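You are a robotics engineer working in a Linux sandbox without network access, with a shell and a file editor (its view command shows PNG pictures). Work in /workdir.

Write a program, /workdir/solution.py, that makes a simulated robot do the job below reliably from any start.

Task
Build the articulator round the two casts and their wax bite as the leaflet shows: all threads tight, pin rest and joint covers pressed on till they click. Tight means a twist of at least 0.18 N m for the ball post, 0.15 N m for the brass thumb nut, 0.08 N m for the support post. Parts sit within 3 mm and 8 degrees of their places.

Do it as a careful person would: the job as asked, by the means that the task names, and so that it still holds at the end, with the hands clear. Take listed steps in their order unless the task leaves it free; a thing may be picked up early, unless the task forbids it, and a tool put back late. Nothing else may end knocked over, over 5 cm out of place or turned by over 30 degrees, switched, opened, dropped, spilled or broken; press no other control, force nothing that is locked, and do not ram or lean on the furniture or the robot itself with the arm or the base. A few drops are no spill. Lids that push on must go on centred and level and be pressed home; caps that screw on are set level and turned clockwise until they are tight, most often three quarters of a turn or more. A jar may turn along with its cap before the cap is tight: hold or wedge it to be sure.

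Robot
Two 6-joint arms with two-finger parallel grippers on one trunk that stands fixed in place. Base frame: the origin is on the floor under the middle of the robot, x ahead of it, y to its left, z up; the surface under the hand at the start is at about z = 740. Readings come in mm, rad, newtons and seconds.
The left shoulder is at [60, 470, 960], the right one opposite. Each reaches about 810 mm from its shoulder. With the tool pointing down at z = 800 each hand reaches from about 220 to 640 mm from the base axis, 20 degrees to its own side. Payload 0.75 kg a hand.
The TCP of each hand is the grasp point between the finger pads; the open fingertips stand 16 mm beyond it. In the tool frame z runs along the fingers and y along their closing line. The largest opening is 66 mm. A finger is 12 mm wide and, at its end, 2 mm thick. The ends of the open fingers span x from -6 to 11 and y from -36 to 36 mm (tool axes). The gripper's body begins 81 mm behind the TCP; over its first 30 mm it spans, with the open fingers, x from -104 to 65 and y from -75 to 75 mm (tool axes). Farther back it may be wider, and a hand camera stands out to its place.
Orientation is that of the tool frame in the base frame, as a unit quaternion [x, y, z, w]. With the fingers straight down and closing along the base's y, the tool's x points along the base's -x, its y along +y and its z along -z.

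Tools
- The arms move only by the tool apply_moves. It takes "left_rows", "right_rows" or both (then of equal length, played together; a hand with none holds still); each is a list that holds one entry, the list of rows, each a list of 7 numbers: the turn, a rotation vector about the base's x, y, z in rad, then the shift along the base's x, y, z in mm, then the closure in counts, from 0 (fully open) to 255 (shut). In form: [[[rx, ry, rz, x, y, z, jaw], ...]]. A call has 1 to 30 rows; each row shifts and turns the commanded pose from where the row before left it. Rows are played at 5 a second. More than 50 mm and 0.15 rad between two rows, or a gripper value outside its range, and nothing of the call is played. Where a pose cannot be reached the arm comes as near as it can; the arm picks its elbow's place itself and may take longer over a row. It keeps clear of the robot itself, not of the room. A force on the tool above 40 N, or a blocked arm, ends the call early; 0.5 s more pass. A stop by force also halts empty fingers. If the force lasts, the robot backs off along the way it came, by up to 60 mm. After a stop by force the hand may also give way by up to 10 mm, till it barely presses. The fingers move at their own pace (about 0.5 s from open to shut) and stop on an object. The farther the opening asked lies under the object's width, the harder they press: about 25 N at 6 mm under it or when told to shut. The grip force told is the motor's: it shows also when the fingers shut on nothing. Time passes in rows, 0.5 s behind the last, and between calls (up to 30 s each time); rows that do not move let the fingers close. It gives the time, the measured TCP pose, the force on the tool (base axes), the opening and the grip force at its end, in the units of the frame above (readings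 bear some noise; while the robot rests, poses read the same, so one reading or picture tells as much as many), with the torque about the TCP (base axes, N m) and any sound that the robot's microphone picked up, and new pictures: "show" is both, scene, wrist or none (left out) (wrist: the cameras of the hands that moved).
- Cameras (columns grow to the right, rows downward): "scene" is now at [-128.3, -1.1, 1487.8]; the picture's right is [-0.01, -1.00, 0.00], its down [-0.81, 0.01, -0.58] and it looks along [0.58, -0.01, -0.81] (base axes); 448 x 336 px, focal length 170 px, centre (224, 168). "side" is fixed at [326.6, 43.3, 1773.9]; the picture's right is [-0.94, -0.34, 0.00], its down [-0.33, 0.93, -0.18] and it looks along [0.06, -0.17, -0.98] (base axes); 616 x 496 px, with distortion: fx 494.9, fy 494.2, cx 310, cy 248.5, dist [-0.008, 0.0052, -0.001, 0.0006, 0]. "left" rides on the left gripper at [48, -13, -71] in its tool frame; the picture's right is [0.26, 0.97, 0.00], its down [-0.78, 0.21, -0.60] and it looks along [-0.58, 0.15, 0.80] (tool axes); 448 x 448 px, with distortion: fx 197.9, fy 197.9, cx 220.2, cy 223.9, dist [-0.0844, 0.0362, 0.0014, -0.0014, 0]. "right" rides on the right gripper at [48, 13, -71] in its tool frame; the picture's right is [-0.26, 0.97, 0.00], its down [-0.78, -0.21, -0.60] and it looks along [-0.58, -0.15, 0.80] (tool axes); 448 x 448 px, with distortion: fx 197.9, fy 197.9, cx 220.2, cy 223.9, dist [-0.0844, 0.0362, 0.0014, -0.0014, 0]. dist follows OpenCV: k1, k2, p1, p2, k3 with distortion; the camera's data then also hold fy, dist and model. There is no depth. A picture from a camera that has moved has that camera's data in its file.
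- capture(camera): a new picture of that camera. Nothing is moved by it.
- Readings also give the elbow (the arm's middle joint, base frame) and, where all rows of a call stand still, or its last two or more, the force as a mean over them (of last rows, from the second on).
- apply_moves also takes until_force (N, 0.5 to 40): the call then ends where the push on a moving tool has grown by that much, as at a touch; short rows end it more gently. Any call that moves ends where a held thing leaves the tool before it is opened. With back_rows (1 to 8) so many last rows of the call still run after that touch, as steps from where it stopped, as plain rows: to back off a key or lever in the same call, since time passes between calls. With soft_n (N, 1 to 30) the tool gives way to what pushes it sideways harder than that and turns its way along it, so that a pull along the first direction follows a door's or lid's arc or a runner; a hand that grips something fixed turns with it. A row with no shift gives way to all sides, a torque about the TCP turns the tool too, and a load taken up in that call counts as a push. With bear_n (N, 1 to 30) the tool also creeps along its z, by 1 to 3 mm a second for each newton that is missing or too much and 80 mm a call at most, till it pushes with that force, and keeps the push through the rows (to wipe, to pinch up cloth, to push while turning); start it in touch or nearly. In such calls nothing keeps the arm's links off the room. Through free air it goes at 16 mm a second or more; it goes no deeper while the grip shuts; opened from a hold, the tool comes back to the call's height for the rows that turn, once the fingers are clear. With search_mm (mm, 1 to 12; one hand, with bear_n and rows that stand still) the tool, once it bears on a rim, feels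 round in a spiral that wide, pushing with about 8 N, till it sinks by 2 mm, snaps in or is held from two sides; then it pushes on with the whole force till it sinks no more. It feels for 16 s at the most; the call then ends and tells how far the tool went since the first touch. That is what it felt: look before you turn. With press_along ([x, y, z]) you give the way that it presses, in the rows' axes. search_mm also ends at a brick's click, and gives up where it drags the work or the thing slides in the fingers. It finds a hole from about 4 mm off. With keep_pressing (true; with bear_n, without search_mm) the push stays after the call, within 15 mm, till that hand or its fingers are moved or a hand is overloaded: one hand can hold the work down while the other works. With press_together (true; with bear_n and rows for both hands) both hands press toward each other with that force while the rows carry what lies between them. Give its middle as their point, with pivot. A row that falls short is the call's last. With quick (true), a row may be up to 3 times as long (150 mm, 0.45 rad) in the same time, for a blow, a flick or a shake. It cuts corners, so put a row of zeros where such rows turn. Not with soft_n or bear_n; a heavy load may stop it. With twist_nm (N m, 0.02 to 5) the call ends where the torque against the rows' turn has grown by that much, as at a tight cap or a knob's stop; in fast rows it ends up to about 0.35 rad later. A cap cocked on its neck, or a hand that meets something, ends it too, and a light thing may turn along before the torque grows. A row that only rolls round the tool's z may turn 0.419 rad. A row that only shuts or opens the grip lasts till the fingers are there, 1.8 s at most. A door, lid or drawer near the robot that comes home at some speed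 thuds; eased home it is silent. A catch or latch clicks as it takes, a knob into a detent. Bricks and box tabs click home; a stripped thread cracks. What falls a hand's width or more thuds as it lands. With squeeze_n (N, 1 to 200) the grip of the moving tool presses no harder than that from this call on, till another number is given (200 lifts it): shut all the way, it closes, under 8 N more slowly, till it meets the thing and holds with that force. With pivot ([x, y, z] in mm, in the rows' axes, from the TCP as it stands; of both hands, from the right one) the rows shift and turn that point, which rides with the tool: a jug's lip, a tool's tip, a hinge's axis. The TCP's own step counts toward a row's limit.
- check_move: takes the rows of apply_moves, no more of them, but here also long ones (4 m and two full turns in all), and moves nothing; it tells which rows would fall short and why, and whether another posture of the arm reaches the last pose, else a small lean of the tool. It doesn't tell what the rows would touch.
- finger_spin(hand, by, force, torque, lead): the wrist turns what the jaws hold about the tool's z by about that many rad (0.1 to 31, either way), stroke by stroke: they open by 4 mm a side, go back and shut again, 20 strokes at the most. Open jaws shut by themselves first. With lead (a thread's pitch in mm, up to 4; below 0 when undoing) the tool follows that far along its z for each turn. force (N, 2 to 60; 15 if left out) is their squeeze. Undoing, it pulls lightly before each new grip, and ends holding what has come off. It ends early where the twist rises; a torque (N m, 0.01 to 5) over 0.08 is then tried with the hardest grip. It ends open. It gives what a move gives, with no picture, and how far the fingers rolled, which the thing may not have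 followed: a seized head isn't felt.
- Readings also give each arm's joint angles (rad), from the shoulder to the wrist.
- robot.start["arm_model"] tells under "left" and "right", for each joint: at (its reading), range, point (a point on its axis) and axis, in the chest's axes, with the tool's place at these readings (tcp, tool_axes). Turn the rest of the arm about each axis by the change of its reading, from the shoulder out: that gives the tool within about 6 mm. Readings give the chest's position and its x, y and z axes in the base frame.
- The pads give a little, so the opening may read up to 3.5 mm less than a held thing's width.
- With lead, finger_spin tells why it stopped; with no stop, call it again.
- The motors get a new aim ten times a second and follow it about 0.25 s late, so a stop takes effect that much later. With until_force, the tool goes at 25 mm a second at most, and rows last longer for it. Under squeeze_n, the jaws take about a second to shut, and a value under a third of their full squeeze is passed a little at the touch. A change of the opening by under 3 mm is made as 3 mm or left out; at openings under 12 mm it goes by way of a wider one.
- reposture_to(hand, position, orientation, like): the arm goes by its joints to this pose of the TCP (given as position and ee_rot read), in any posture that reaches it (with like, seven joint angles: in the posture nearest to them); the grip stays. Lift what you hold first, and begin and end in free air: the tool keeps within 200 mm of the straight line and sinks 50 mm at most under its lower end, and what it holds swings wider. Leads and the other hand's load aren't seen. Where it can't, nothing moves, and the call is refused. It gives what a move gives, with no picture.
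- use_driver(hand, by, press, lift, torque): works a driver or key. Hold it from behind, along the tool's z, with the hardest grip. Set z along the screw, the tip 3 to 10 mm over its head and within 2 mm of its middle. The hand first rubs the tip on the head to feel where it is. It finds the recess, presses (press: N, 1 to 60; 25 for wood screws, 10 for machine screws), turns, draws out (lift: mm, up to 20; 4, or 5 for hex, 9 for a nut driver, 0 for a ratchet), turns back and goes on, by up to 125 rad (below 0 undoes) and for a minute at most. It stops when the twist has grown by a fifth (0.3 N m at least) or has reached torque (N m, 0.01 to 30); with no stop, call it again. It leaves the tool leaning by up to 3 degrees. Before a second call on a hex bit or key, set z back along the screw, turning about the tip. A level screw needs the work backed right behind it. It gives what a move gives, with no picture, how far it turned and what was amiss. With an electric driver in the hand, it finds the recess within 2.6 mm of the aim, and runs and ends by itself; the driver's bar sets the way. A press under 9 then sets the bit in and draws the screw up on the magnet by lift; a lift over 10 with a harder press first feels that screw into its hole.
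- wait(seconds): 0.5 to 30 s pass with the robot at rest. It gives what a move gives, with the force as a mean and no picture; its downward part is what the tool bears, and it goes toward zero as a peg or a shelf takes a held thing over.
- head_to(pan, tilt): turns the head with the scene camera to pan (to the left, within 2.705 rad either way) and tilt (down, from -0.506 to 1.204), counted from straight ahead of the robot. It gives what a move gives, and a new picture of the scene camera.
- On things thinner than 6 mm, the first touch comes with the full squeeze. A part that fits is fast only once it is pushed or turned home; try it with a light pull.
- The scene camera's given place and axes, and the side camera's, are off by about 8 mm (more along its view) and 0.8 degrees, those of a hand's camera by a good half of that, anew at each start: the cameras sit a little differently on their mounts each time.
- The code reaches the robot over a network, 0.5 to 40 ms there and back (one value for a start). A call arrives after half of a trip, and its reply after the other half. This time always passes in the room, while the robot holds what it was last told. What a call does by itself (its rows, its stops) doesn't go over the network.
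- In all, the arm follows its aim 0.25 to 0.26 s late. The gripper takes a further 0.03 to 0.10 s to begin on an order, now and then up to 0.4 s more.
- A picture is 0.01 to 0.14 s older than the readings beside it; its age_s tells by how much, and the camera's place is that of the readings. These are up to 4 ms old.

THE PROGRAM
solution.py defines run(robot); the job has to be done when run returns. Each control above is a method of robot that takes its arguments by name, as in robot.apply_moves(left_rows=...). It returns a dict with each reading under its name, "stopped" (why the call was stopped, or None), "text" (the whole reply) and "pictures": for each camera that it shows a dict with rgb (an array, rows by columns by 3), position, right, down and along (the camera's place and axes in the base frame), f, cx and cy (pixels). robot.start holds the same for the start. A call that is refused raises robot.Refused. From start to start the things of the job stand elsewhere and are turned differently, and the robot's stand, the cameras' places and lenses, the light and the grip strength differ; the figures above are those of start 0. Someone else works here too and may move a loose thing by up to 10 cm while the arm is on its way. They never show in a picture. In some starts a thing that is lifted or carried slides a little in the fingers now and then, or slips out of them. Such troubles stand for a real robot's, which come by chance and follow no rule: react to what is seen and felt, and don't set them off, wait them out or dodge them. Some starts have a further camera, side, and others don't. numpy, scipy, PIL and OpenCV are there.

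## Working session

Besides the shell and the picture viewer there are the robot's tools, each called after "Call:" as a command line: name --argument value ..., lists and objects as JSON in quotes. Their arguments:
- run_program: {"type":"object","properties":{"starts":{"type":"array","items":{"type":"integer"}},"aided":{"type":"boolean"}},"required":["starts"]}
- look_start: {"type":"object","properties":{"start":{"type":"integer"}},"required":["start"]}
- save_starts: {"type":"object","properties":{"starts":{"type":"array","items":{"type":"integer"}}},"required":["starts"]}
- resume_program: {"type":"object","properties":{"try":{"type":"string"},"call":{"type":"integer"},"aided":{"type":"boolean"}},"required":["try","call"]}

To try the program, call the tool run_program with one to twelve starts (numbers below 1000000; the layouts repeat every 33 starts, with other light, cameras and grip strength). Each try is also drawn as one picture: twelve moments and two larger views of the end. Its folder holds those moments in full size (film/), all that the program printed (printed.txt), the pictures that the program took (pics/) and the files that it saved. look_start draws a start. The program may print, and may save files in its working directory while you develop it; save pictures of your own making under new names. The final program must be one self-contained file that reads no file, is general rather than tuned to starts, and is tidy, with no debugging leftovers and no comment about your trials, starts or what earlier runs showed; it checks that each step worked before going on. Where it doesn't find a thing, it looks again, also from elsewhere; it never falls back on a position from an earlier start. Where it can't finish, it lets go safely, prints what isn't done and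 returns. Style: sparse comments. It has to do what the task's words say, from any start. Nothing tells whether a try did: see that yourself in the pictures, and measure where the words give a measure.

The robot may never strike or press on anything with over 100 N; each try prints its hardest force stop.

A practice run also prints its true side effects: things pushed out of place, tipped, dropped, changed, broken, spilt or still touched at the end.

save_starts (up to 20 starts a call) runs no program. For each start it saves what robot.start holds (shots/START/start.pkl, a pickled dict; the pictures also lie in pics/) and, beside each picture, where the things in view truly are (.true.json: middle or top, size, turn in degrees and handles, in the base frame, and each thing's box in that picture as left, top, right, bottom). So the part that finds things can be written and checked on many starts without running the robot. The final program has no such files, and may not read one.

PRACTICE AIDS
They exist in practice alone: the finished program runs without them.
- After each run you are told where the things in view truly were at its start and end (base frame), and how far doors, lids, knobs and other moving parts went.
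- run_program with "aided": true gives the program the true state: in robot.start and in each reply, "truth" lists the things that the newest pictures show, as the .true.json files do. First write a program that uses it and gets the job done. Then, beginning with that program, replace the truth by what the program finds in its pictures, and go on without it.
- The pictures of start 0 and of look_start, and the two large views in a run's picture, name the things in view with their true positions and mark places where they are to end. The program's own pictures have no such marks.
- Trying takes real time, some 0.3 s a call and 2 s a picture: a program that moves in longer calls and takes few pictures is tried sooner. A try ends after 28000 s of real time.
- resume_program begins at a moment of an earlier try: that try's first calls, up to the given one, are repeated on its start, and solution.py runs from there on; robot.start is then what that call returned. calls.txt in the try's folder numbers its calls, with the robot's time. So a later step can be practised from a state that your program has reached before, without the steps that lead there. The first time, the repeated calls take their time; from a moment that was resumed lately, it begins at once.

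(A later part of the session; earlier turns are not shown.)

View /workdir/runs/021_start8/film.png

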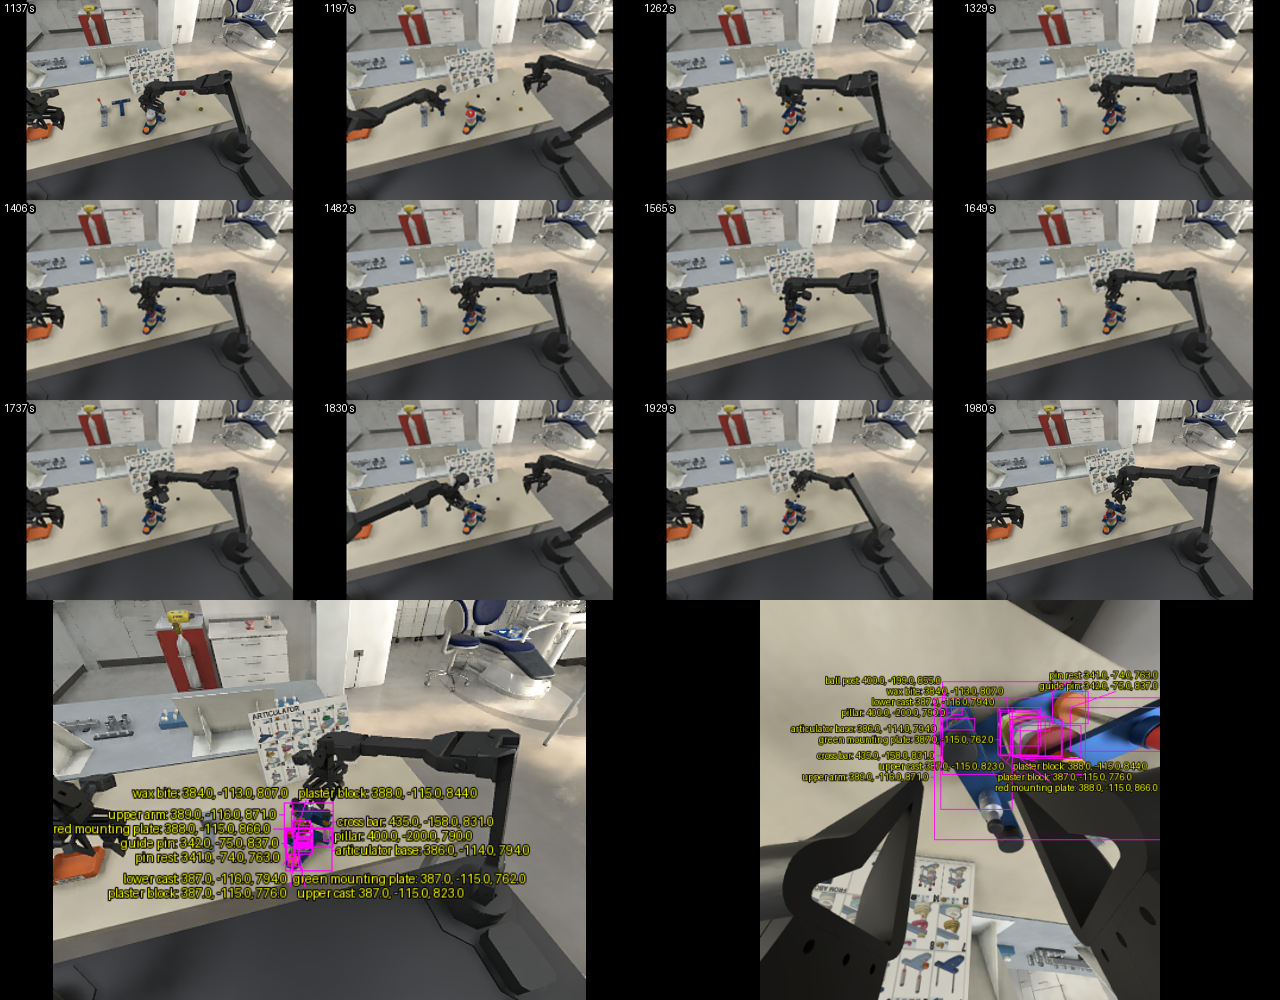

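```bash
cd /workdir; ls; wc -l src/*; cat mk.sh; cat ex5.py; cat devtail.py; cat e.sh d.sh; cat ed.py
```

```text
ba.py
ba5b.pkl
base0.py
cams5.pkl
ctl0.py
ctl1.py
ctl2.py
ctl3.py
ctl4.py
d.sh
dev.py
devtail.py
e.sh
ed.py
err5.pkl
errfit.py
errfit2.py
ex2.py
ex3.py
ex4.py
ex5.py
ex6.py
ex_common.py
finger.pkl
fitfinger.py
fitfinger2.py
geo.py
kin.py
lay.py
logr.py
mk.sh
o1
o2
pal.pkl
pal.py
pics
rect.py
refine.py
runs
shapes_dev.py
shots
solution.py
src
start0
sv.py
t1.py
t10.py
t11.py
t12.py
t2.py
t3.out
t3.py
t4.py
t5.py
t6.py
t7.py
t8.py
t9.py
v
vu.py
  115 src/a_geometry.py
   91 src/b_solids.py
   99 src/c_parts.py
  263 src/d_picture.py
  132 src/e_arm.py
  284 src/f_belief.py
  171 src/g_finder.py
  115 src/h_planner.py
  153 src/i_rig.py
  162 src/j_handling.py
  314 src/k_job.py
 1899 total
cat src/[a-z]_*.py devtail.py $1 > solution.py && python -c "import runpy;runpy.run_path('solution.py')['run']"
UPTO=19
def main(robot):
    job=Job(robot);tag=resumed(job)
    if tag is None:
        job.survey();checkpoint(job,'surveyed')
    for b in job.loose('red'): b.local=pose(rot(Z*-np.pi/2),b.local[:3,3])
    job.arms['left'].lag=np.array([[-2, 8, -6, -2, -2, -2], [2, 38, 16, 2, 5, 2]]) / 1000
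    while len(job.seated)<UPTO:
        if job.seated and (np.array(reaches(job.base.pose)) > (THREAD_REACH, NOSE_REACH)).any():
            job.place_base();checkpoint(job,'based')
        job.fit(STEPS[len(job.seated)]);checkpoint(job,f'step {len(job.seated)}')

import pickle, os, sys, glob, time as _time, traceback
np.set_printoptions(precision=1,suppress=True,linewidth=250)
KIND={'articulator base':'base','pillar':'pillar','cross bar':'bar','green mounting plate':'green','plaster block':'plaster','lower cast':'lower','wax bite':'wax','upper cast':'upper','red mounting plate':'red','upper arm':'arm','guide pin':'pin','ball post':'ball','pin rest':'rest'}
def truth_pose(x):
    k=KIND[x['name']];s=SHAPES[k];R=rot(Z*x['yaw']*DEG);m=(s.low+s.high)/2
    return k,pose(R,np.array(x['centre'])-R@m),x['tilt'],x['foot_top_z']
class Logged:
    def __init__(s,robot):
        s._r=robot;s.start=robot.start;s.Refused=robot.Refused;s.log=[('start',{},s.slim(robot.start))];s.n=0;s.truth={};s.file=open('dev.txt','w',buffering=1)
    @staticmethod
    def slim(o):
        o=dict(o);o['pictures']={k:{**p,'rgb':None} for k,p in o.get('pictures',{}).items()};return o
    def __getattr__(s,name):
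        f=getattr(s._r,name)
        def call(**kw):
            s.n+=1
            o=f(**kw);s.log.append((name,kw,s.slim(o)))
            extra=[l for l in o['text'].split('\n') if not l.startswith(('time','left','right','chest','head','stops so far','stopped'))]
            if o.get('stopped') or extra: print(f'  #{s.n} {name}',{k:v for k,v in kw.items() if 'rows' not in k},'STOP',o.get('stopped'),extra,file=s.file)
            if o.get('truth'): s.truth=[truth_pose(x) for x in o['truth'] if x['name'] in KIND];s.raw=o['truth']
            return o
        return call
def dev_note(self,tag,arm=None,body=None,*a):
    r=self.robot;txt=f'#{r.n} {self.reply["time"]:.0f}s {tag}'
    if body is not None:
        base=self.base.pose;L=inv(base)@body.pose if np.linalg.norm(between(base,body.pose)[:2])<100 and body.kind!='base' else None
        txt+=f' {body.kind} fit {body.fit if body.fit is None else round(body.fit,2)}'
        T=body.pose if L is None else L
        txt+=f' {"W" if L is None else "B"}{T[:3,3]} y{yaw_of(T)/DEG:.1f} t{tilt_of(T)/DEG:.1f}'
        c=[x for x in r.truth if x[0]==body.kind];tb=[x for x in r.truth if x[0]=='base']
        if c and r.log[-1][2].get('truth'):
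            x=min(c,key=lambda x:np.linalg.norm(between(x[1],body.pose)[:3]));T=x[1] if L is None or not tb else inv(tb[0][1])@x[1]
            txt+=f' TRUE{T[:3,3]} y{yaw_of(T)/DEG:.0f} t{x[2]}'
    if arm is not None: txt+=f' {arm.side[0]} w{arm.width:.1f} lean{tilt_of(arm.pose)/DEG:.0f} F{arm.force.round()}'
    print(txt,*[np.round(v,2) if isinstance(v,(float,np.ndarray)) else v for v in a],file=r.file)
Handling.note=dev_note
def freeze(job):
    B=job.belief;idx={id(m):i for i,m in enumerate(B.arms+B.bodies)};ref=lambda m:None if m is None else -1 if m is Bench else idx[id(m)]
    return dict(P=B.P.copy(),fixtures=B.fixtures,arms=[{**{k:(v.copy() if isinstance(v,np.ndarray) else v) for k,v in vars(a).items()},'held':ref(a.held)} for a in B.arms],
        bodies=[{**{k:v for k,v in vars(b).items() if k!='shape'},'parent':ref(b.parent)} for b in B.bodies],bench=job.bench.copy(),seated=[(ref(b),T) for b,T in job.seated.items()],n=job.robot.n)
def thaw(job,d):
    B=job.belief;B.P=d['P'].copy();B.fixtures=d.get('fixtures',[HOLDERS[k].cloud+p for k,p in (('pin',(582,187,740)),('pillar',(530,186,740)),('pillar',(478,186,740)))]);B.bodies=[Body(b['kind'],b['local']) for b in d['bodies']];M=B.arms+B.bodies;ref=lambda i:None if i is None else Bench if i<0 else M[i]
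    for a,v in zip(B.arms,d['arms']): vars(a).update({k:(x.copy() if isinstance(x,np.ndarray) else x) for k,x in v.items()});a.held=ref(v['held'])
    for b,v in zip(B.bodies,d['bodies']): vars(b).update(v);b.parent=ref(v['parent'])
    job.bench=d['bench'];job.seated={ref(x[0]):x[1] for x in d['seated'] if isinstance(x,tuple)}
def checkpoint(job,tag):
    pickle.dump((tag,freeze(job)),open(f'ck_{job.reply["time"]:.1f}_{job.reply["right_position"][0]:.1f}.pkl','wb'));print(f'CHECKPOINT {tag} call {job.robot.n}',file=job.robot.file)
def resumed(job):
    job.active=None
    if job.reply['time']==0: return None
    fs=sorted(glob.glob(f'/workdir/runs/*/ck_{job.reply["time"]:.1f}_*.pkl'))
    c=[pickle.load(open(f,'rb')) for f in fs]
    tag,d=min(c,key=lambda x:np.linalg.norm(x[1]['arms'][1]['reading'][:3,3]-job.reply['right_position']))
    thaw(job,d);job.robot.n=d['n'];return tag
_look=Rig.look
def dev_look(self,arm):
    try: st=freeze(self)
    except Exception: st=None
    v=_look(self,arm);LOOKS.append((self.robot.n,arm.side,st,{k:x for k,x in vars(v.picture).items() if k not in('rgb','soft')}));return v
LOOKS=[];Rig.look=dev_look
def run(robot):
    robot=Logged(robot)
    try: main(robot)
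    except Exception: traceback.print_exc(file=robot.file);print(traceback.format_exc()[-300:])
    finally:
        pickle.dump(robot.log,open('log.pkl','wb'))
        for l in LOOKS:
            if l[2]: l[2].pop('fixtures');l[2]['P']=l[2]['P'].astype(np.float32);l[2]['bench']=None
        pickle.dump(LOOKS,open('looks.pkl','wb'))
#!/bin/sh
W=400 ./d.sh $1 | sed 's/ fit//; s/stopped in row//; s/the commanded pose is now the measured one//; s/^#\([0-9]*\) [0-9]*s/\1/; s/ lean/ l/; s/TRUE/T/' | cut -c1-${W:-150}
#!/bin/sh
# d.sh RUN_start [grep]
sed -e 's/  */ /g; s/\[ /[/g; s/ \]/]/g; s/\. / /g; s/\.\]/]/g' runs/$1*/dev.txt | grep -v '^ *File\|^ *\^' | cut -c1-${W:-230}
def sub(f,a,b):
    f='/workdir/src/'+f if '/' not in f and f[1]=='_' else f
    s=open(f).read();assert a in s,(f,a[:60]);open(f,'w').write(s.replace(a,b))
def span(f,a,b,new):
    f='/workdir/src/'+f if '/' not in f and f[1]=='_' else f
    s=open(f).read();i=s.index(a);j=len(s) if b is None else s.index(b,i);open(f,'w').write(s[:i]+new+s[j:])
```

```bash
cd /workdir; cat src/a_geometry.py src/b_solids.py src/c_parts.py src/d_picture.py
```

```text
"""Builds the dental articulator with two soft arms, guided by edge models fitted to the wrist pictures.

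Lengths are in mm, angles in rad, poses are 4 x 4 matrices. A part's frame has its origin under
its middle, z up and y toward the articulator's back.
"""
from collections import namedtuple
from functools import cached_property
from itertools import product
from operator import itemgetter

import cv2
import numpy as np
from scipy.ndimage import map_coordinates
from scipy.spatial import cKDTree
from scipy.spatial.transform import Rotation

DEG = np.pi / 180
X, Y, Z = np.eye(3)


def rot(vector):
    return cv2.Rodrigues(np.asarray(vector, float))[0]


def rotvec(R):
    return Rotation.from_matrix(R).as_rotvec()


def pose(R=None, p=None):
    T = np.eye(4)
    if R is not None:
        T[:3, :3] = R
    if p is not None:
        T[:3, 3] = p
    return T


def shift(x=0.0, y=0.0, z=0.0):
    return pose(p=(x, y, z))


def turn(axis, angle):
    return pose(rot(axis * angle))


def inv(T):
    return pose(T[:3, :3].T, -T[:3, :3].T @ T[:3, 3])


def carry(T, points):
    return np.asarray(points, float) @ T[:3, :3].T + T[:3, 3]


def between(A, B):
    """Shift and turn, in the outer axes, that take pose A to pose B."""
    return np.r_[B[:3, 3] - A[:3, 3], rotvec(B[:3, :3] @ A[:3, :3].T)]


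def moved(T, step):
    return pose(rot(step[3:]) @ T[:3, :3], T[:3, 3] + step[:3])


def yaw_of(T):
    return np.arctan2(T[1, 0] - T[0, 1], T[0, 0] + T[1, 1])


def tilt_of(T):
    return np.arccos(np.clip(abs(T[2, 2]), 0, 1))


def wrap(angle, period=2 * np.pi):
    return (angle + period / 2) % period - period / 2


def unit(v):
    return v / (np.linalg.norm(v, axis=-1, keepdims=True) + 1e-12)


def skew(v):
    return np.array([[0, -v[2], v[1]], [v[2], 0, -v[0]], [-v[1], v[0], 0]])


# ---------------------------------------------------------------- arm kinematics

SHOULDER = {'left': np.array([60., 470, 960]), 'right': np.array([60., -470, 960])}
UPPER_LINK, FOREARM, HAND = np.array([59.55, 0, 300]), 300.0, 199.8
JOINT_MIN = np.array([-2.0, -1.6, 0.66, -2.0, 0.25, -2.8])
JOINT_MAX = np.array([2.0, 1.17, 2.9, 2.0, 2.1, 2.8])


def chain(side, q):
    """Tool pose at joint angles q, and its Jacobian."""
    R, p, points, axes = np.eye(3), SHOULDER[side], [], []
    links = (0 * X, UPPER_LINK, FOREARM * X, 0 * X, 0 * X, HAND * X)
    for axis, angle, link in zip((Z, Y, Y, X, Y, X), q - [0, 0, np.pi / 2, 0, 0, 0], links):
        points.append(p)
        axes.append(R @ axis)
        R = R @ rot(axis * angle)
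        p = p + R @ link
    axes = np.array(axes)
    return pose(R @ rot(Y * np.pi / 2), p), np.vstack([np.cross(axes, p - np.array(points)).T, axes.T])


def joints_for(side, T):
    """Elbow-up joint angles for tool pose T, or None where the arm is too short."""
    w = T[:3, 3] - T[:3, 2] * HAND - SHOULDER[side]
    upper, crank = np.linalg.norm(UPPER_LINK), np.arctan2(UPPER_LINK[0], UPPER_LINK[2])
    cos = (w @ w - upper ** 2 - FOREARM ** 2) / (2 * upper * FOREARM)
    if abs(cos) > 1:
        return None
    bend, pan = np.arccos(cos), np.arctan2(w[1], w[0])
    lift = np.arctan2(np.hypot(*w[:2]), w[2]) - np.arctan2(FOREARM * np.sin(bend), upper + FOREARM * cos)
    M = (rot(Z * pan) @ rot(Y * (lift + bend - np.pi / 2))).T @ T[:3, :3] @ rot(-Y * np.pi / 2)
    return np.array([pan, lift - crank, bend + crank, np.arctan2(M[1, 0], -M[2, 0]),
                     np.arccos(np.clip(M[0, 0], -1, 1)), np.arctan2(M[0, 1], M[0, 2])])


# ---------------------------------------------------------------- part models

class Solid:
    """Convex solid between two level outlines with matching, counter-clockwise corners."""

    def __init__(self, colour, low, z0, z1, high=None, edges='tsb'):
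        low = np.asarray(low, float)
        high = low if high is None else np.asarray(high, float)
        n = len(low)
        a, b = np.c_[low, np.full(n, z0)], np.c_[high, np.full(n, z1)]
        a2, b2 = np.roll(a, -1, 0), np.roll(b, -1, 0)
        side = unit(np.cross(a2 - a + b2 - b, b - a + b2 - a2))
        before, up = np.roll(side, 1, 0), np.tile(Z, (n, 1))
        self.colour = colour
        self.corners = np.vstack([a, b])
        self.normals = np.vstack([side, Z, -Z])
        self.offsets = (self.corners @ self.normals.T).max(0)
        self.centre = (self.corners.min(0) + self.corners.max(0)) / 2
        self.radius = np.linalg.norm(self.corners - self.centre, axis=1).max()
        groups = {'t': (b, b2, side, up), 's': (a, b, side, before), 'b': (a, a2, side, -up)}
        self.edges = np.concatenate([np.zeros((0, 4, 3))] + [np.stack(groups[k], 1) for k in edges])


class Shape:
    def __init__(self, *pieces, fillet=0.0):
        self.fillet = fillet
        self.solids = [s for piece in pieces for s in (piece if isinstance(piece, list) else [piece])]
        self.edges = np.concatenate([s.edges for s in self.solids])
        self.corners = np.vstack([s.corners for s in self.solids])
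        self.low, self.high = self.corners.min(0), self.corners.max(0)
        self.height = self.high[2]

    def distance(self, points):
        """Roughly the least distance of any of the points from the shape."""
        return min((points @ s.normals.T - s.offsets).max(1).min(initial=np.inf) for s in self.solids)

    @cached_property
    def cloud(self):
        """Points all over the sides and tops."""
        points = []
        for solid in self.solids:
            low, high = np.split(solid.corners, 2)
            rings = [low + (high - low) * t for t in np.linspace(0, 1, int((high - low)[0, 2] / 6) + 2)]
            rings += [high + (high.mean(0) - high) * t for t in (0.25, 0.5, 0.75)]
            for ring in rings:
                for a, b in zip(ring, np.roll(ring, -1, 0)):
                    points.append(np.linspace(a, b, int(np.linalg.norm(b - a) / 4) + 1, endpoint=False))
        points = np.vstack(points)
        return points[np.unique(np.rint(points / 3.5), axis=0, return_index=True)[1]]


def circle(r, x=0.0, y=0.0, n=None):
    n = n or (20 if r < 7 else 32 if r < 18 else 48)
    a = np.arange(n) * 2 * np.pi / n
    return np.c_[np.cos(a), np.sin(a)] * r * (1 + 3.3 / n ** 2) + (x, y)


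def rectangle(w, d, x=0.0, y=0.0):
    return np.array([(1, -1), (1, 1), (-1, 1), (-1, -1)]) * (w / 2, d / 2) + (x, y)


def mirrored(half):
    half = np.asarray(half, float)
    return np.vstack([half, (half * (-1, 1))[half[:, 0] > 1e-6][::-1]])


def turned(colour, profile, x=0.0, y=0.0, edges='tsb'):
    """Solids of revolution for a profile of (radius, z) points."""
    n = len(circle(max(r for r, _ in profile)))
    return [Solid(colour, circle(r0, x, y, n), z0, z1, circle(r1, x, y, n), edges)
            for (r0, z0), (r1, z1) in zip(profile, profile[1:]) if z1 > z0]


def hole(r, z, x=0.0, y=0.0):
    return Solid('hole', circle(r, x, y), z - 0.1, z + 0.05, edges='t')


def key(colour, z, edges=''):
    return [Solid(colour, rectangle(24.2, 10.4), z, z + 3, edges=edges),
            Solid(colour, rectangle(24.2, 10.4), z + 3, z + 5, rectangle(21, 7), edges)]


def arch(colour, inner, outer, z0, z1, back=20.5, edges='tsb', a=22.9, b=38.6, end=1.56):
    """A band along the dental arch, between two offsets from its middle line."""
    t = np.linspace(-end, end, 19)
    middle = np.c_[a * np.sin(t), back + b * np.cos(end) - b * np.cos(t)]
    out = unit(np.c_[b * np.sin(t), -a * np.cos(t)])
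    near, far = middle + inner * out, middle + outer * out
    return [Solid(colour, [near[i], far[i], far[i + 1], near[i + 1]], z0, z1, edges=edges) for i in range(18)]


# Log colour relative to the bench top, and its spread.
PALETTE = {
    'table': ((-0.05, 0, 0), (0.25, 0.025, 0.03)),
    'blue': ((-0.9, -0.53, 0.55), (0.3, 0.1, 0.08)),
    'sky': ((-0.15, -0.27, 0.21), (0.25, 0.05, 0.04)),
    'green': ((-0.5, -0.77, -0.33), (0.3, 0.14, 0.08)),
    'red': ((-0.6, 0.96, 0.04), (0.3, 0.13, 0.07)),
    'orange': ((-0.4, 0.48, -0.47), (0.3, 0.07, 0.12)),
    'pink': ((-0.35, 0.52, 0.29), (0.3, 0.1, 0.06)),
    'yellow': ((-0.35, 0.07, -0.44), (0.3, 0.04, 0.08)),
    'brass': ((-0.65, 0.23, -0.82), (0.4, 0.08, 0.2)),
    'white': ((0.15, -0.05, 0.1), (0.22, 0.02, 0.02)),
    'black': ((-1.3, -0.04, 0.11), (0.3, 0.06, 0.07)),
    'hole': ((-1.7, -0.15, 0.2), (0.4, 0.25, 0.3)),
    'gap': ((-1.2, -0.15, 0.2), (0.5, 0.3, 0.3)),
    'steel': ((-0.25, -0.04, 0.09), (0.4, 0.06, 0.08)),
    'mirror': ((-0.3, -0.02, 0.1), (0.5, 0.2, 0.15)),
    'hand': ((-1.5, -0.04, 0.1), (0.4, 0.06, 0.08)),
}
COLOUR_INDEX = {name: i for i, name in enumerate(PALETTE)}
COLOURS, COLOUR_SPREADS = np.array(list(PALETTE.values())).transpose(1, 0, 2)


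def finger(sign):
    """One finger with a small margin, in the tool frame of shut jaws."""
    def section(x0, x1, y0, y1):
        return rectangle(x1 - x0, y1 - y0, (x0 + x1) / 2, sign * (y0 + y1) / 2)

    return Shape(Solid('hand', section(-21, 20, 4.3, 25), -36, 16.7, section(-1.8, 9.3, -0.5, 3), ''),
                 Solid('hand', section(-26.5, 28, 5.5, 36), -48, -36, section(-21, 22, 4.3, 36), ''),
                 Solid('hand', section(-28, 28, 5.5, 37), -81, -48, section(-26.5, 28, 5.5, 36), ''))


FINGERS = {sign: finger(sign) for sign in (-1, 1)}
PALM = Shape(Solid('hand', rectangle(62, 150, -4), -111, -81, edges=''),
             Solid('hand', rectangle(74, 46, -67), -130, -81, edges=''),
             Solid('hand', rectangle(46, 76, 49), -111, -58, edges=''),
             Solid('hand', rectangle(90, 90), -245, -111, edges=''))

DECK, ROD_X, ROD_Y, NOSE_Y = 14.2, 55.3, 65.0, -63.0


def base_shape():
    a = np.linspace(0, 1.4, 6)
    nose = np.c_[8.45 + 14.2 * np.sin(a), -70.8 - 14.2 * np.cos(a)]
    rod = [(3.8, DECK), (3.8, 105), (3, 108)]
    return Shape(Solid('blue', rectangle(144, 31.5, 0, ROD_Y), 3.3, DECK),
                 Solid('blue', mirrored([*nose, (34.2, -12.5), (34.2, 55)]), 3.3, DECK),
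                 Solid('blue', rectangle(20, 140), 0, 3.1, edges=''), key('mirror', DECK, 'tsb'),
                 turned('mirror', [(5, DECK), (5, 22.6)], 0, NOSE_Y, 't'),
                 *[turned('steel', rod, x, ROD_Y, 'ts') for x in (-ROD_X, ROD_X)])


def arm_shape():
    rings = [turned('mirror', [(8.7, 9.5), (8.7, 15.2)], x, ROD_Y, 't') + [hole(6.1, 15.2, x, ROD_Y)]
             for x in (-ROD_X, ROD_X)]
    return Shape(Solid('blue', rectangle(140, 27, 0, 64.6), 0, 9.5),
                 Solid('blue', rectangle(27.2, 133, 0, -10.3), 0, 9.5),
                 Solid('gap', rectangle(14, 14), 9.4, 9.55, edges='t'),
                 turned('blue', [(9.8, 9.5), (9.8, 21)], 0, NOSE_Y), hole(4.7, 21, 0, NOSE_Y),
                 turned('mirror', [(3.2, 9.5), (3.2, 19)], 0, ROD_Y, 'ts'), *rings)


def cast_outline():
    a = np.linspace(0, np.pi / 2, 15)
    return mirrored([*np.c_[29.05 * np.sin(a), 8.6 - 33.8 * np.cos(a)], (29, 19.9), (22, 26.8)])


def ball_shape():
    a = np.linspace(-0.9, 1.45, 7)
    return Shape(turned('brass', [(12.7, 0), (12.7, 12.7), (8.9, 12.7), (8.9, 22.7)]),
                 turned('mirror', list(zip(5.6 * np.cos(a), 29.8 + 5.6 * np.sin(a)))))


HOLDERS = {'pillar': Shape(Solid('steel', rectangle(54, 40), 0, 6), turned('steel', [(4, 6), (4, 26)])),
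           'pin': Shape(Solid('steel', rectangle(44, 44), 0, 46))}
SHAPES = {
    'base': base_shape(),
    'rest': Shape(turned('orange', [(17, 0), (17, 16.2)]), fillet=0.75),
    'pillar': Shape(turned('steel', [(10, 0), (10, 70)]), hole(4.4, 70)),
    'bar': Shape(Solid('blue', rectangle(140, 23.8), 0, 12), hole(4.7, 12, -ROD_X), hole(4.7, 12, ROD_X)),
    'ball': ball_shape(),
    'green': Shape(turned('green', [(28, 0), (28, 10)]), key('green', 10)),
    'plaster': Shape(Solid('white', cast_outline(), 0, 17), key('white', 17)),
    'lower': Shape(Solid('yellow', cast_outline(), 0, 11.7), arch('yellow', -4, 4.5, 11.7, 23.5, 22, '')),
    'wax': Shape(arch('pink', -9.4, -7.4, 0, 11), arch('pink', 4.8, 6.8, 0, 11), arch('pink', -8, 6, 4, 7, edges='')),
    'upper': Shape(Solid('sky', cast_outline(), 12.4, 24), key('sky', 24), arch('sky', -4, 4.5, 0, 12.4, 22, '')),
    'red': Shape(turned('red', [(28, 0), (28, 9.7)]), Solid('mirror', rectangle(12, 12), 9.7, 16, edges=''),
                 Solid('mirror', rectangle(12, 12), 16, 18.5, rectangle(8, 8), ''),
                 turned('mirror', [(3.9, 18.5), (3.9, 32)])),
    'arm': arm_shape(),
    'support': Shape(turned('steel', [(8.9, 0), (8.9, 22), (4.6, 24), (4.6, 36)]),
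                     turned('black', [(5.8, 36), (5.8, 40.3)])),
    'nut': Shape(turned('brass', [(14.7, 0), (14.7, 13.7)]), hole(4.2, 13.7)),
    'pin': Shape(turned('steel', [(1.5, 0), (3.75, 4), (3.75, 111.8)]), turned('red', [(8, 111.8), (8, 131)])),
    'cover': Shape(turned('black', [(12.8, 0), (12.8, 15.9)])),
}


# ---------------------------------------------------------------- pictures and their edges

def log_colour(rgb):
    """Log brightness, red over green and blue over green."""
    L = np.log(np.maximum(rgb, 0) + 8.0)
    return np.stack([np.log(np.maximum(rgb, 0).mean(-1) + 8.0), L[..., 0] - L[..., 1], L[..., 2] - L[..., 1]], -1)


class Picture:
    def __init__(self, data):
        self.rgb = np.asarray(data['rgb'], np.float32)
        self.focal = np.array([data['f'], data.get('fy', data['f'])], float)
        self.centre = np.array([data['cx'], data['cy']], float)
        self.dist = np.array(data.get('dist', np.zeros(5)), float)
        self.size = np.array(self.rgb.shape[1::-1])
        self.soft = log_colour(cv2.GaussianBlur(self.rgb, (0, 0), 0.9)).astype(np.float32)

    def project(self, points):
        depth = np.maximum(points[..., 2], 1e-3)
        x, y = np.clip(points[..., 0] / depth, -2.5, 2.5), np.clip(points[..., 1] / depth, -2.5, 2.5)
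        k1, k2, p1, p2, k3 = self.dist
        r = x * x + y * y
        bent = np.stack([x * k + 2 * p1 * x * y + p2 * (r + 2 * x * x),
                         y * k + p1 * (r + 2 * y * y) + 2 * p2 * x * y], -1)
        return np.where(points[..., 2:] > 5, bent * self.focal + self.centre, -1e3)

    def rays(self, pixels):
        flat = ((np.asarray(pixels, float) - self.centre) / self.focal).reshape(-1, 1, 2)
        if not len(flat):
            return np.zeros((0, 3))
        xy = cv2.undistortPointsIter(flat, np.eye(3), self.dist, None, None, (3, 15, 1e-8))[:, 0]
        return np.c_[xy, np.ones(len(xy))]

    def inside(self, pixels, margin=4):
        return ((pixels > margin) & (pixels < self.size - 1 - margin)).all(-1)

    def sample(self, pixels, image=None):
        image = self.rgb if image is None else image
        at = [pixels[..., 1], pixels[..., 0]]
        if image.ndim == 2:
            return map_coordinates(image, at, order=1, mode='nearest')
        return np.stack([map_coordinates(image[..., c], at, order=1, mode='nearest') for c in range(3)], -1)

    def profiles(self, pixels, normals, steps):
        """Colours along each normal, averaged a little along the edge."""
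        line = pixels[:, None] + normals[:, None] * steps[None, :, None]
        along = normals[:, None, ::-1] * (1, -1)
        return sum(self.sample(line + k * along) for k in (-1, 0, 1)) / 3


GRAZING = 0.3  # Seen more flatly than this, the glossy blue paint mirrors the bench.


def cast(scene, rays):
    """For rays from the camera through (shape, pose in the camera) pairs: depth, colour, normal, owner."""
    n = len(rays)
    depth, colour = np.full(n, np.inf), np.full(n, COLOUR_INDEX['table'])
    normal, owner = np.zeros((n, 3)), np.full(n, -1)
    length = np.linalg.norm(rays, axis=1)
    for number, (shape, T) in enumerate(scene):
        eye, local = inv(T)[:3, 3], rays @ T[:3, :3]

        def passing(chosen, centre, radius):
            to = centre - eye
            ahead = np.maximum(local[chosen] @ to / length[chosen], 0)
            return chosen[to @ to - ahead ** 2 < radius ** 2]

        near = passing(np.arange(n), (shape.low + shape.high) / 2, np.linalg.norm(shape.high - shape.low) / 2)
        for solid in shape.solids if len(near) else ():
            i = passing(near, solid.centre, solid.radius)
            if not len(i):
                continue
            slope = local[i] @ solid.normals.T
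            slope[slope == 0] = 1e-12
            t = (solid.offsets - solid.normals @ eye) / slope
            entries = np.where(slope < 0, t, -np.inf)
            enter, leave = entries.max(1), np.where(slope > 0, t, np.inf).min(1)
            hit = (enter < leave) & (enter > 0) & (enter < depth[i])
            i = i[hit]
            depth[i], colour[i], owner[i] = enter[hit], COLOUR_INDEX[solid.colour], number
            normal[i] = solid.normals[entries[hit].argmax(1)] @ T[:3, :3].T
            if solid.colour == 'blue':
                colour[i[-(normal[i] * rays[i]).sum(1) < GRAZING * length[i]]] = COLOUR_INDEX['table']
    return depth, colour, normal, owner


def edge_points(picture, shape, T, spacing=3.0):
    """Points along the outlines and creases of a shape: edge number and the share along that edge."""
    a, b, n1, n2 = shape.edges.transpose(1, 0, 2)
    eye = inv(T)[:3, 3] - a
    front1, front2 = (n1 * eye).sum(1) > 0, (n2 * eye).sum(1) > 0
    drawn = np.flatnonzero((front1 != front2) | (front1 & ((n1 * n2).sum(1) < 0.8)))
    ends = [carry(T, p[drawn]) for p in (a, b)]
    ends = [p[:, :2] / np.maximum(p[:, 2:], 15) * picture.focal for p in ends]
    lengths = np.minimum(np.linalg.norm(ends[1] - ends[0], axis=1), 500)
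    total = np.cumsum(lengths)
    if not len(total):
        return drawn, total
    at = np.arange(spacing / 2, total[-1], spacing)
    k = np.searchsorted(total, at)
    return drawn[k], 1 - (total[k] - at) / lengths[k]


def rounding(sight, tangent, n1, n2):
    """How far a sharp edge appears shifted when it is rounded with a radius of one."""
    cos = (n1 * n2).sum(1, keepdims=True)
    across = unit(np.cross(sight, tangent))
    across *= np.sign((across * (n1 + n2)).sum(1, keepdims=True))
    crease = ((sight * n1).sum(1, keepdims=True) > 0) & ((sight * n2).sum(1, keepdims=True) > 0)
    return (cos < 0.8) * (np.where(crease, unit(n1 + n2), across) - (n1 + n2) / (1 + cos))


class Edges:
    """The visible edge points of the chosen members of a scene, with the colours on both sides."""

    def __init__(self, picture, scene, chosen):
        parts = []
        for number in chosen:
            shape, T = scene[number]
            edge, share = edge_points(picture, shape, T)
            a, b, n1, n2 = shape.edges[edge].transpose(1, 0, 2)
            local = a + (b - a) * share[:, None]
            inset = rounding(inv(T)[:3, 3] - local, unit(b - a), n1, n2) * shape.fillet
            parts.append((np.full(len(edge), number), edge, share, inset @ T[:3, :3].T, carry(T, local),
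                          unit(b - a) @ T[:3, :3].T, (n1 + n2) @ T[:3, :3].T))
        self.picture = picture
        self.owner, self.edge, self.share, self.inset, self.point, self.tangent, outward = map(
            np.concatenate, zip(*parts))
        self.pixel = picture.project(self.point)
        along = unit(picture.project(self.point + 0.01 * self.tangent) - self.pixel)
        self.normal = along[:, ::-1] * (1, -1)
        outward = picture.project(self.point + 0.01 * outward) - self.pixel
        self.normal *= np.where((outward * self.normal).sum(1) < 0, -1, 1)[:, None]
        self.keep(picture.inside(self.pixel))
        self.keep(cast(scene, self.point / self.point[:, 2:])[0] > self.point[:, 2] - 0.4)
        probes = self.pixel[None] + np.array([-2.2, -0.4, 0.4, 2.2])[:, None, None] * self.normal
        depth, colour, normal, _ = (v.reshape(4, len(self.owner), *v.shape[1:])
                                    for v in cast(scene, picture.rays(probes)))
        self.inner, self.outer = colour[1], colour[2]
        clean = (colour[0] == colour[1]) & (colour[2] == colour[3]) & (colour != COLOUR_INDEX['hand']).all(0)
        bend = (normal[:-1] * normal[1:]).sum(-1)
        step = np.abs(np.minimum(depth[1], 1e4) - np.minimum(depth[2], 1e4)) > 5
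        crease = ((bend[1] < 0.8) | step) & (bend[0] > 0.8) & (bend[2] > 0.8)
        expected = COLOURS[self.inner] - COLOURS[self.outer]
        weights = expected / (COLOUR_SPREADS[self.inner] ** 2 + COLOUR_SPREADS[self.outer] ** 2)
        contrast = (weights * expected).sum(1)
        self.known, self.weights = contrast > 4, weights / np.maximum(contrast, 1e-6)[:, None]
        self.point += self.inset
        self.pixel = picture.project(self.point)
        self.keep(clean & ((self.inner != self.outer) | crease & (self.inner != COLOUR_INDEX['table'])))

    def keep(self, chosen):
        for name, value in vars(self).items():
            if isinstance(value, np.ndarray):
                setattr(self, name, value[chosen])

    def responses(self, reach):
        """How well a step at each half pixel along the normal matches the colours expected there."""
        steps = np.arange(-reach - 4, reach + 4.01, 0.5)
        profile = self.picture.profiles(self.pixel, self.normal, steps)
        L = log_colour(profile)
        change = (L[:, 3:-13] + L[:, 5:-11] - L[:, 11:-5] - L[:, 13:-3]) / 2
        shade = np.abs(L[:, 6:-10, 0] - L[:, 10:-6, 0]) / 0.2
        return profile, steps, np.where(self.known[:, None], (change * self.weights[:, None]).sum(-1), shade)

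    def search(self, shifts):
        """How well the edges match the picture when they are moved by each of these whole pixels."""
        chosen = np.unique(np.linspace(0, len(self.owner) - 1, 120).astype(int))
        known, soft = self.known[chosen], self.picture.soft
        sides = []
        for side in (-1.8, 1.8):
            at = np.rint(self.pixel[chosen] + side * self.normal[chosen]).astype(int)[:, None] + shifts
            at = np.clip(at, 0, self.picture.size - 1)
            sides.append(soft[at[..., 1], at[..., 0]])
        change = sides[0] - sides[1]
        match = np.where(known[:, None], (change * self.weights[chosen, None]).sum(-1), np.abs(change[..., 0]) / 0.4)
        return np.average(np.clip(np.minimum(match, 2.6 - match), 0, 1), 0, np.where(known, 1, 0.3))

    def measure(self, reach):
        """Finds each edge within its reach in pixels: sets `found` and `seen`, the plane through it."""
        reach = np.broadcast_to(reach, self.owner.shape)
        profile, steps, response = self.responses(int(np.ceil(reach.max(initial=1))) + 1)
        offsets = steps[8:-8]
        peak = np.zeros(response.shape, bool)
        peak[:, 1:-1] = (response[:, 1:-1] >= response[:, :-2]) & (response[:, 1:-1] > response[:, 2:])
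        away = np.abs(offsets) / (reach[:, None] + 0.5)
        score = np.where(peak & (away <= 1) & (response > 0.3), np.minimum(response, 1) * (1 - 0.6 * away ** 2), 0)
        best, rows = score.argmax(1), np.arange(len(score))
        self.found = score[rows, best] > 0
        self.strength = np.minimum(response[rows, best], 1)
        self.offset = refine_steps(profile, steps, best + 8, self.known)
        self.seen = self.picture.rays(self.pixel + self.normal * self.offset[:, None])
        plane = np.cross(self.seen, self.tangent)
        plane /= np.linalg.norm(plane[:, :2], axis=1, keepdims=True) + 1e-9
        self.plane = plane * np.sign((plane[:, :2] * self.normal).sum(1))[:, None] * self.picture.focal[0]


def refine_steps(profile, steps, index, by_hue):
    """Sub-pixel place of a colour step, blind to shading on either side where the hues differ."""
    rows = np.arange(len(profile))
    inner, outer = profile[rows, index - 4], profile[rows, index + 4]
    shading = 0.15 * by_hue[:, None, None]
    spread = 9 * np.eye(3) + shading ** 2 * (inner[:, :, None] * inner[:, None] + outer[:, :, None] * outer[:, None])
    weights = np.linalg.solve(spread, (outer - inner)[:, :, None])
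    rise = np.maximum(np.diff((profile @ weights)[..., 0], axis=1), 0)
    middles, place = (steps[1:] + steps[:-1]) / 2, steps[index]
    for _ in range(4):
        w = rise * np.exp(-0.5 * ((middles - place[:, None]) / 1.3) ** 2) + 1e-12
        place = (w * middles).sum(1) / w.sum(1)
    return np.clip(place, steps[index] - 1.5, steps[index] + 1.5)


def finger_outline(width):
    """Points on the fingers' outlines as the wrist camera sees them, their tangents and outward ways."""
    lines = [((5.8, 0, 16), (0.1, 0, 16), (0, 1, 3), Z),
             ((-0.99, -0.06, 16), (-24.87, 6.54, -50), (0.04, 0.95, 24), -X),
             ((8.56, 2.4, 16), (18.97, 24.05, -35), (0.04, 0.75, 20), X + Z),
             ((24.1, 20, -41.83), (24.1, 30, -41.83), (0, 1, 6), X + Z)]
    found = []
    for mirror in np.array([[1, 1, 1], [1, -1, 1]]):
        for a, b, span, outward in lines:
            along = np.subtract(b, a)
            found += [np.array([a + along * t + Y * width / 2, unit(along), outward]) * mirror
                      for t in np.linspace(*span)]
    return np.array(found).transpose(1, 0, 2)


def fit_mount(nominal, views):
    """The camera's place on the hand, from the fingers' outlines in (picture, opening) pairs."""
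    def projected(step, picture, width):
        T = inv(nominal @ pose(rot(step[3:]), step[:3]))
        points, tangents, outward = finger_outline(width)
        pixel, ahead, out = (picture.project(carry(T, points + 0.01 * v)) for v in (0, tangents, outward))
        normal = unit(ahead - pixel)[:, ::-1] * (1, -1)
        return pixel, normal * np.sign((normal * (out - pixel)).sum(1))[:, None]

    greys = [picture.rgb.mean(2) / np.percentile(picture.rgb.mean(2), 65) for picture, _ in views]
    grid = np.mgrid[-9:9.1:1.5, -9:9.1:1.5, -18:18.1:2].reshape(3, -1).T
    scores = 0
    for (picture, width), grey in zip(views, greys):
        blurred, normal = cv2.GaussianBlur(np.minimum(grey, 0.6), (0, 0), 2), projected(np.zeros(6), picture, width)[1]
        pixel = picture.project(carry(inv(nominal), finger_outline(width)[0]) - grid[:, None])
        rise = picture.sample(pixel + 3 * normal, blurred) - picture.sample(pixel - 3 * normal, blurred)
        scores = scores + (rise * picture.inside(pixel, 0)).sum(1)
    step, prior = np.r_[grid[scores.argmax()], 0, 0, 0], np.diag(np.repeat([4, 0.006], 3) ** -2.0)
    for reach in (5, 4, 3, 2, 2, 2):
        A, b = prior.copy(), -prior @ step
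        for (picture, width), grey in zip(views, greys):
            pixel, normal = projected(step, picture, width)
            steps = np.arange(-reach - 3, reach + 3.01, 0.5)
            profile = picture.profiles(pixel, normal, steps)
            shade = profile.mean(2) * grey.mean() / picture.rgb.mean()
            rise = (shade[:, 8:-4] - shade[:, 4:-8]) * (shade[:, 4:-8] < 0.55)
            offset = refine_steps(profile, steps, rise.argmax(1) + 6, np.zeros(len(pixel)))
            J = np.array([((projected(step + e, picture, width)[0] - pixel) * normal).sum(1)
                          for e in np.eye(6) * 1e-4]).T / 1e-4
            weight = (rise.max(1) > 0.12) * picture.inside(pixel) / (0.06 + (offset / reach) ** 2)
            A, b = A + J.T @ (J * weight[:, None]), b + J.T @ (weight * offset)
        step = step + np.linalg.solve(A, b)
    return nominal @ pose(rot(step[3:]), step[:3])
```

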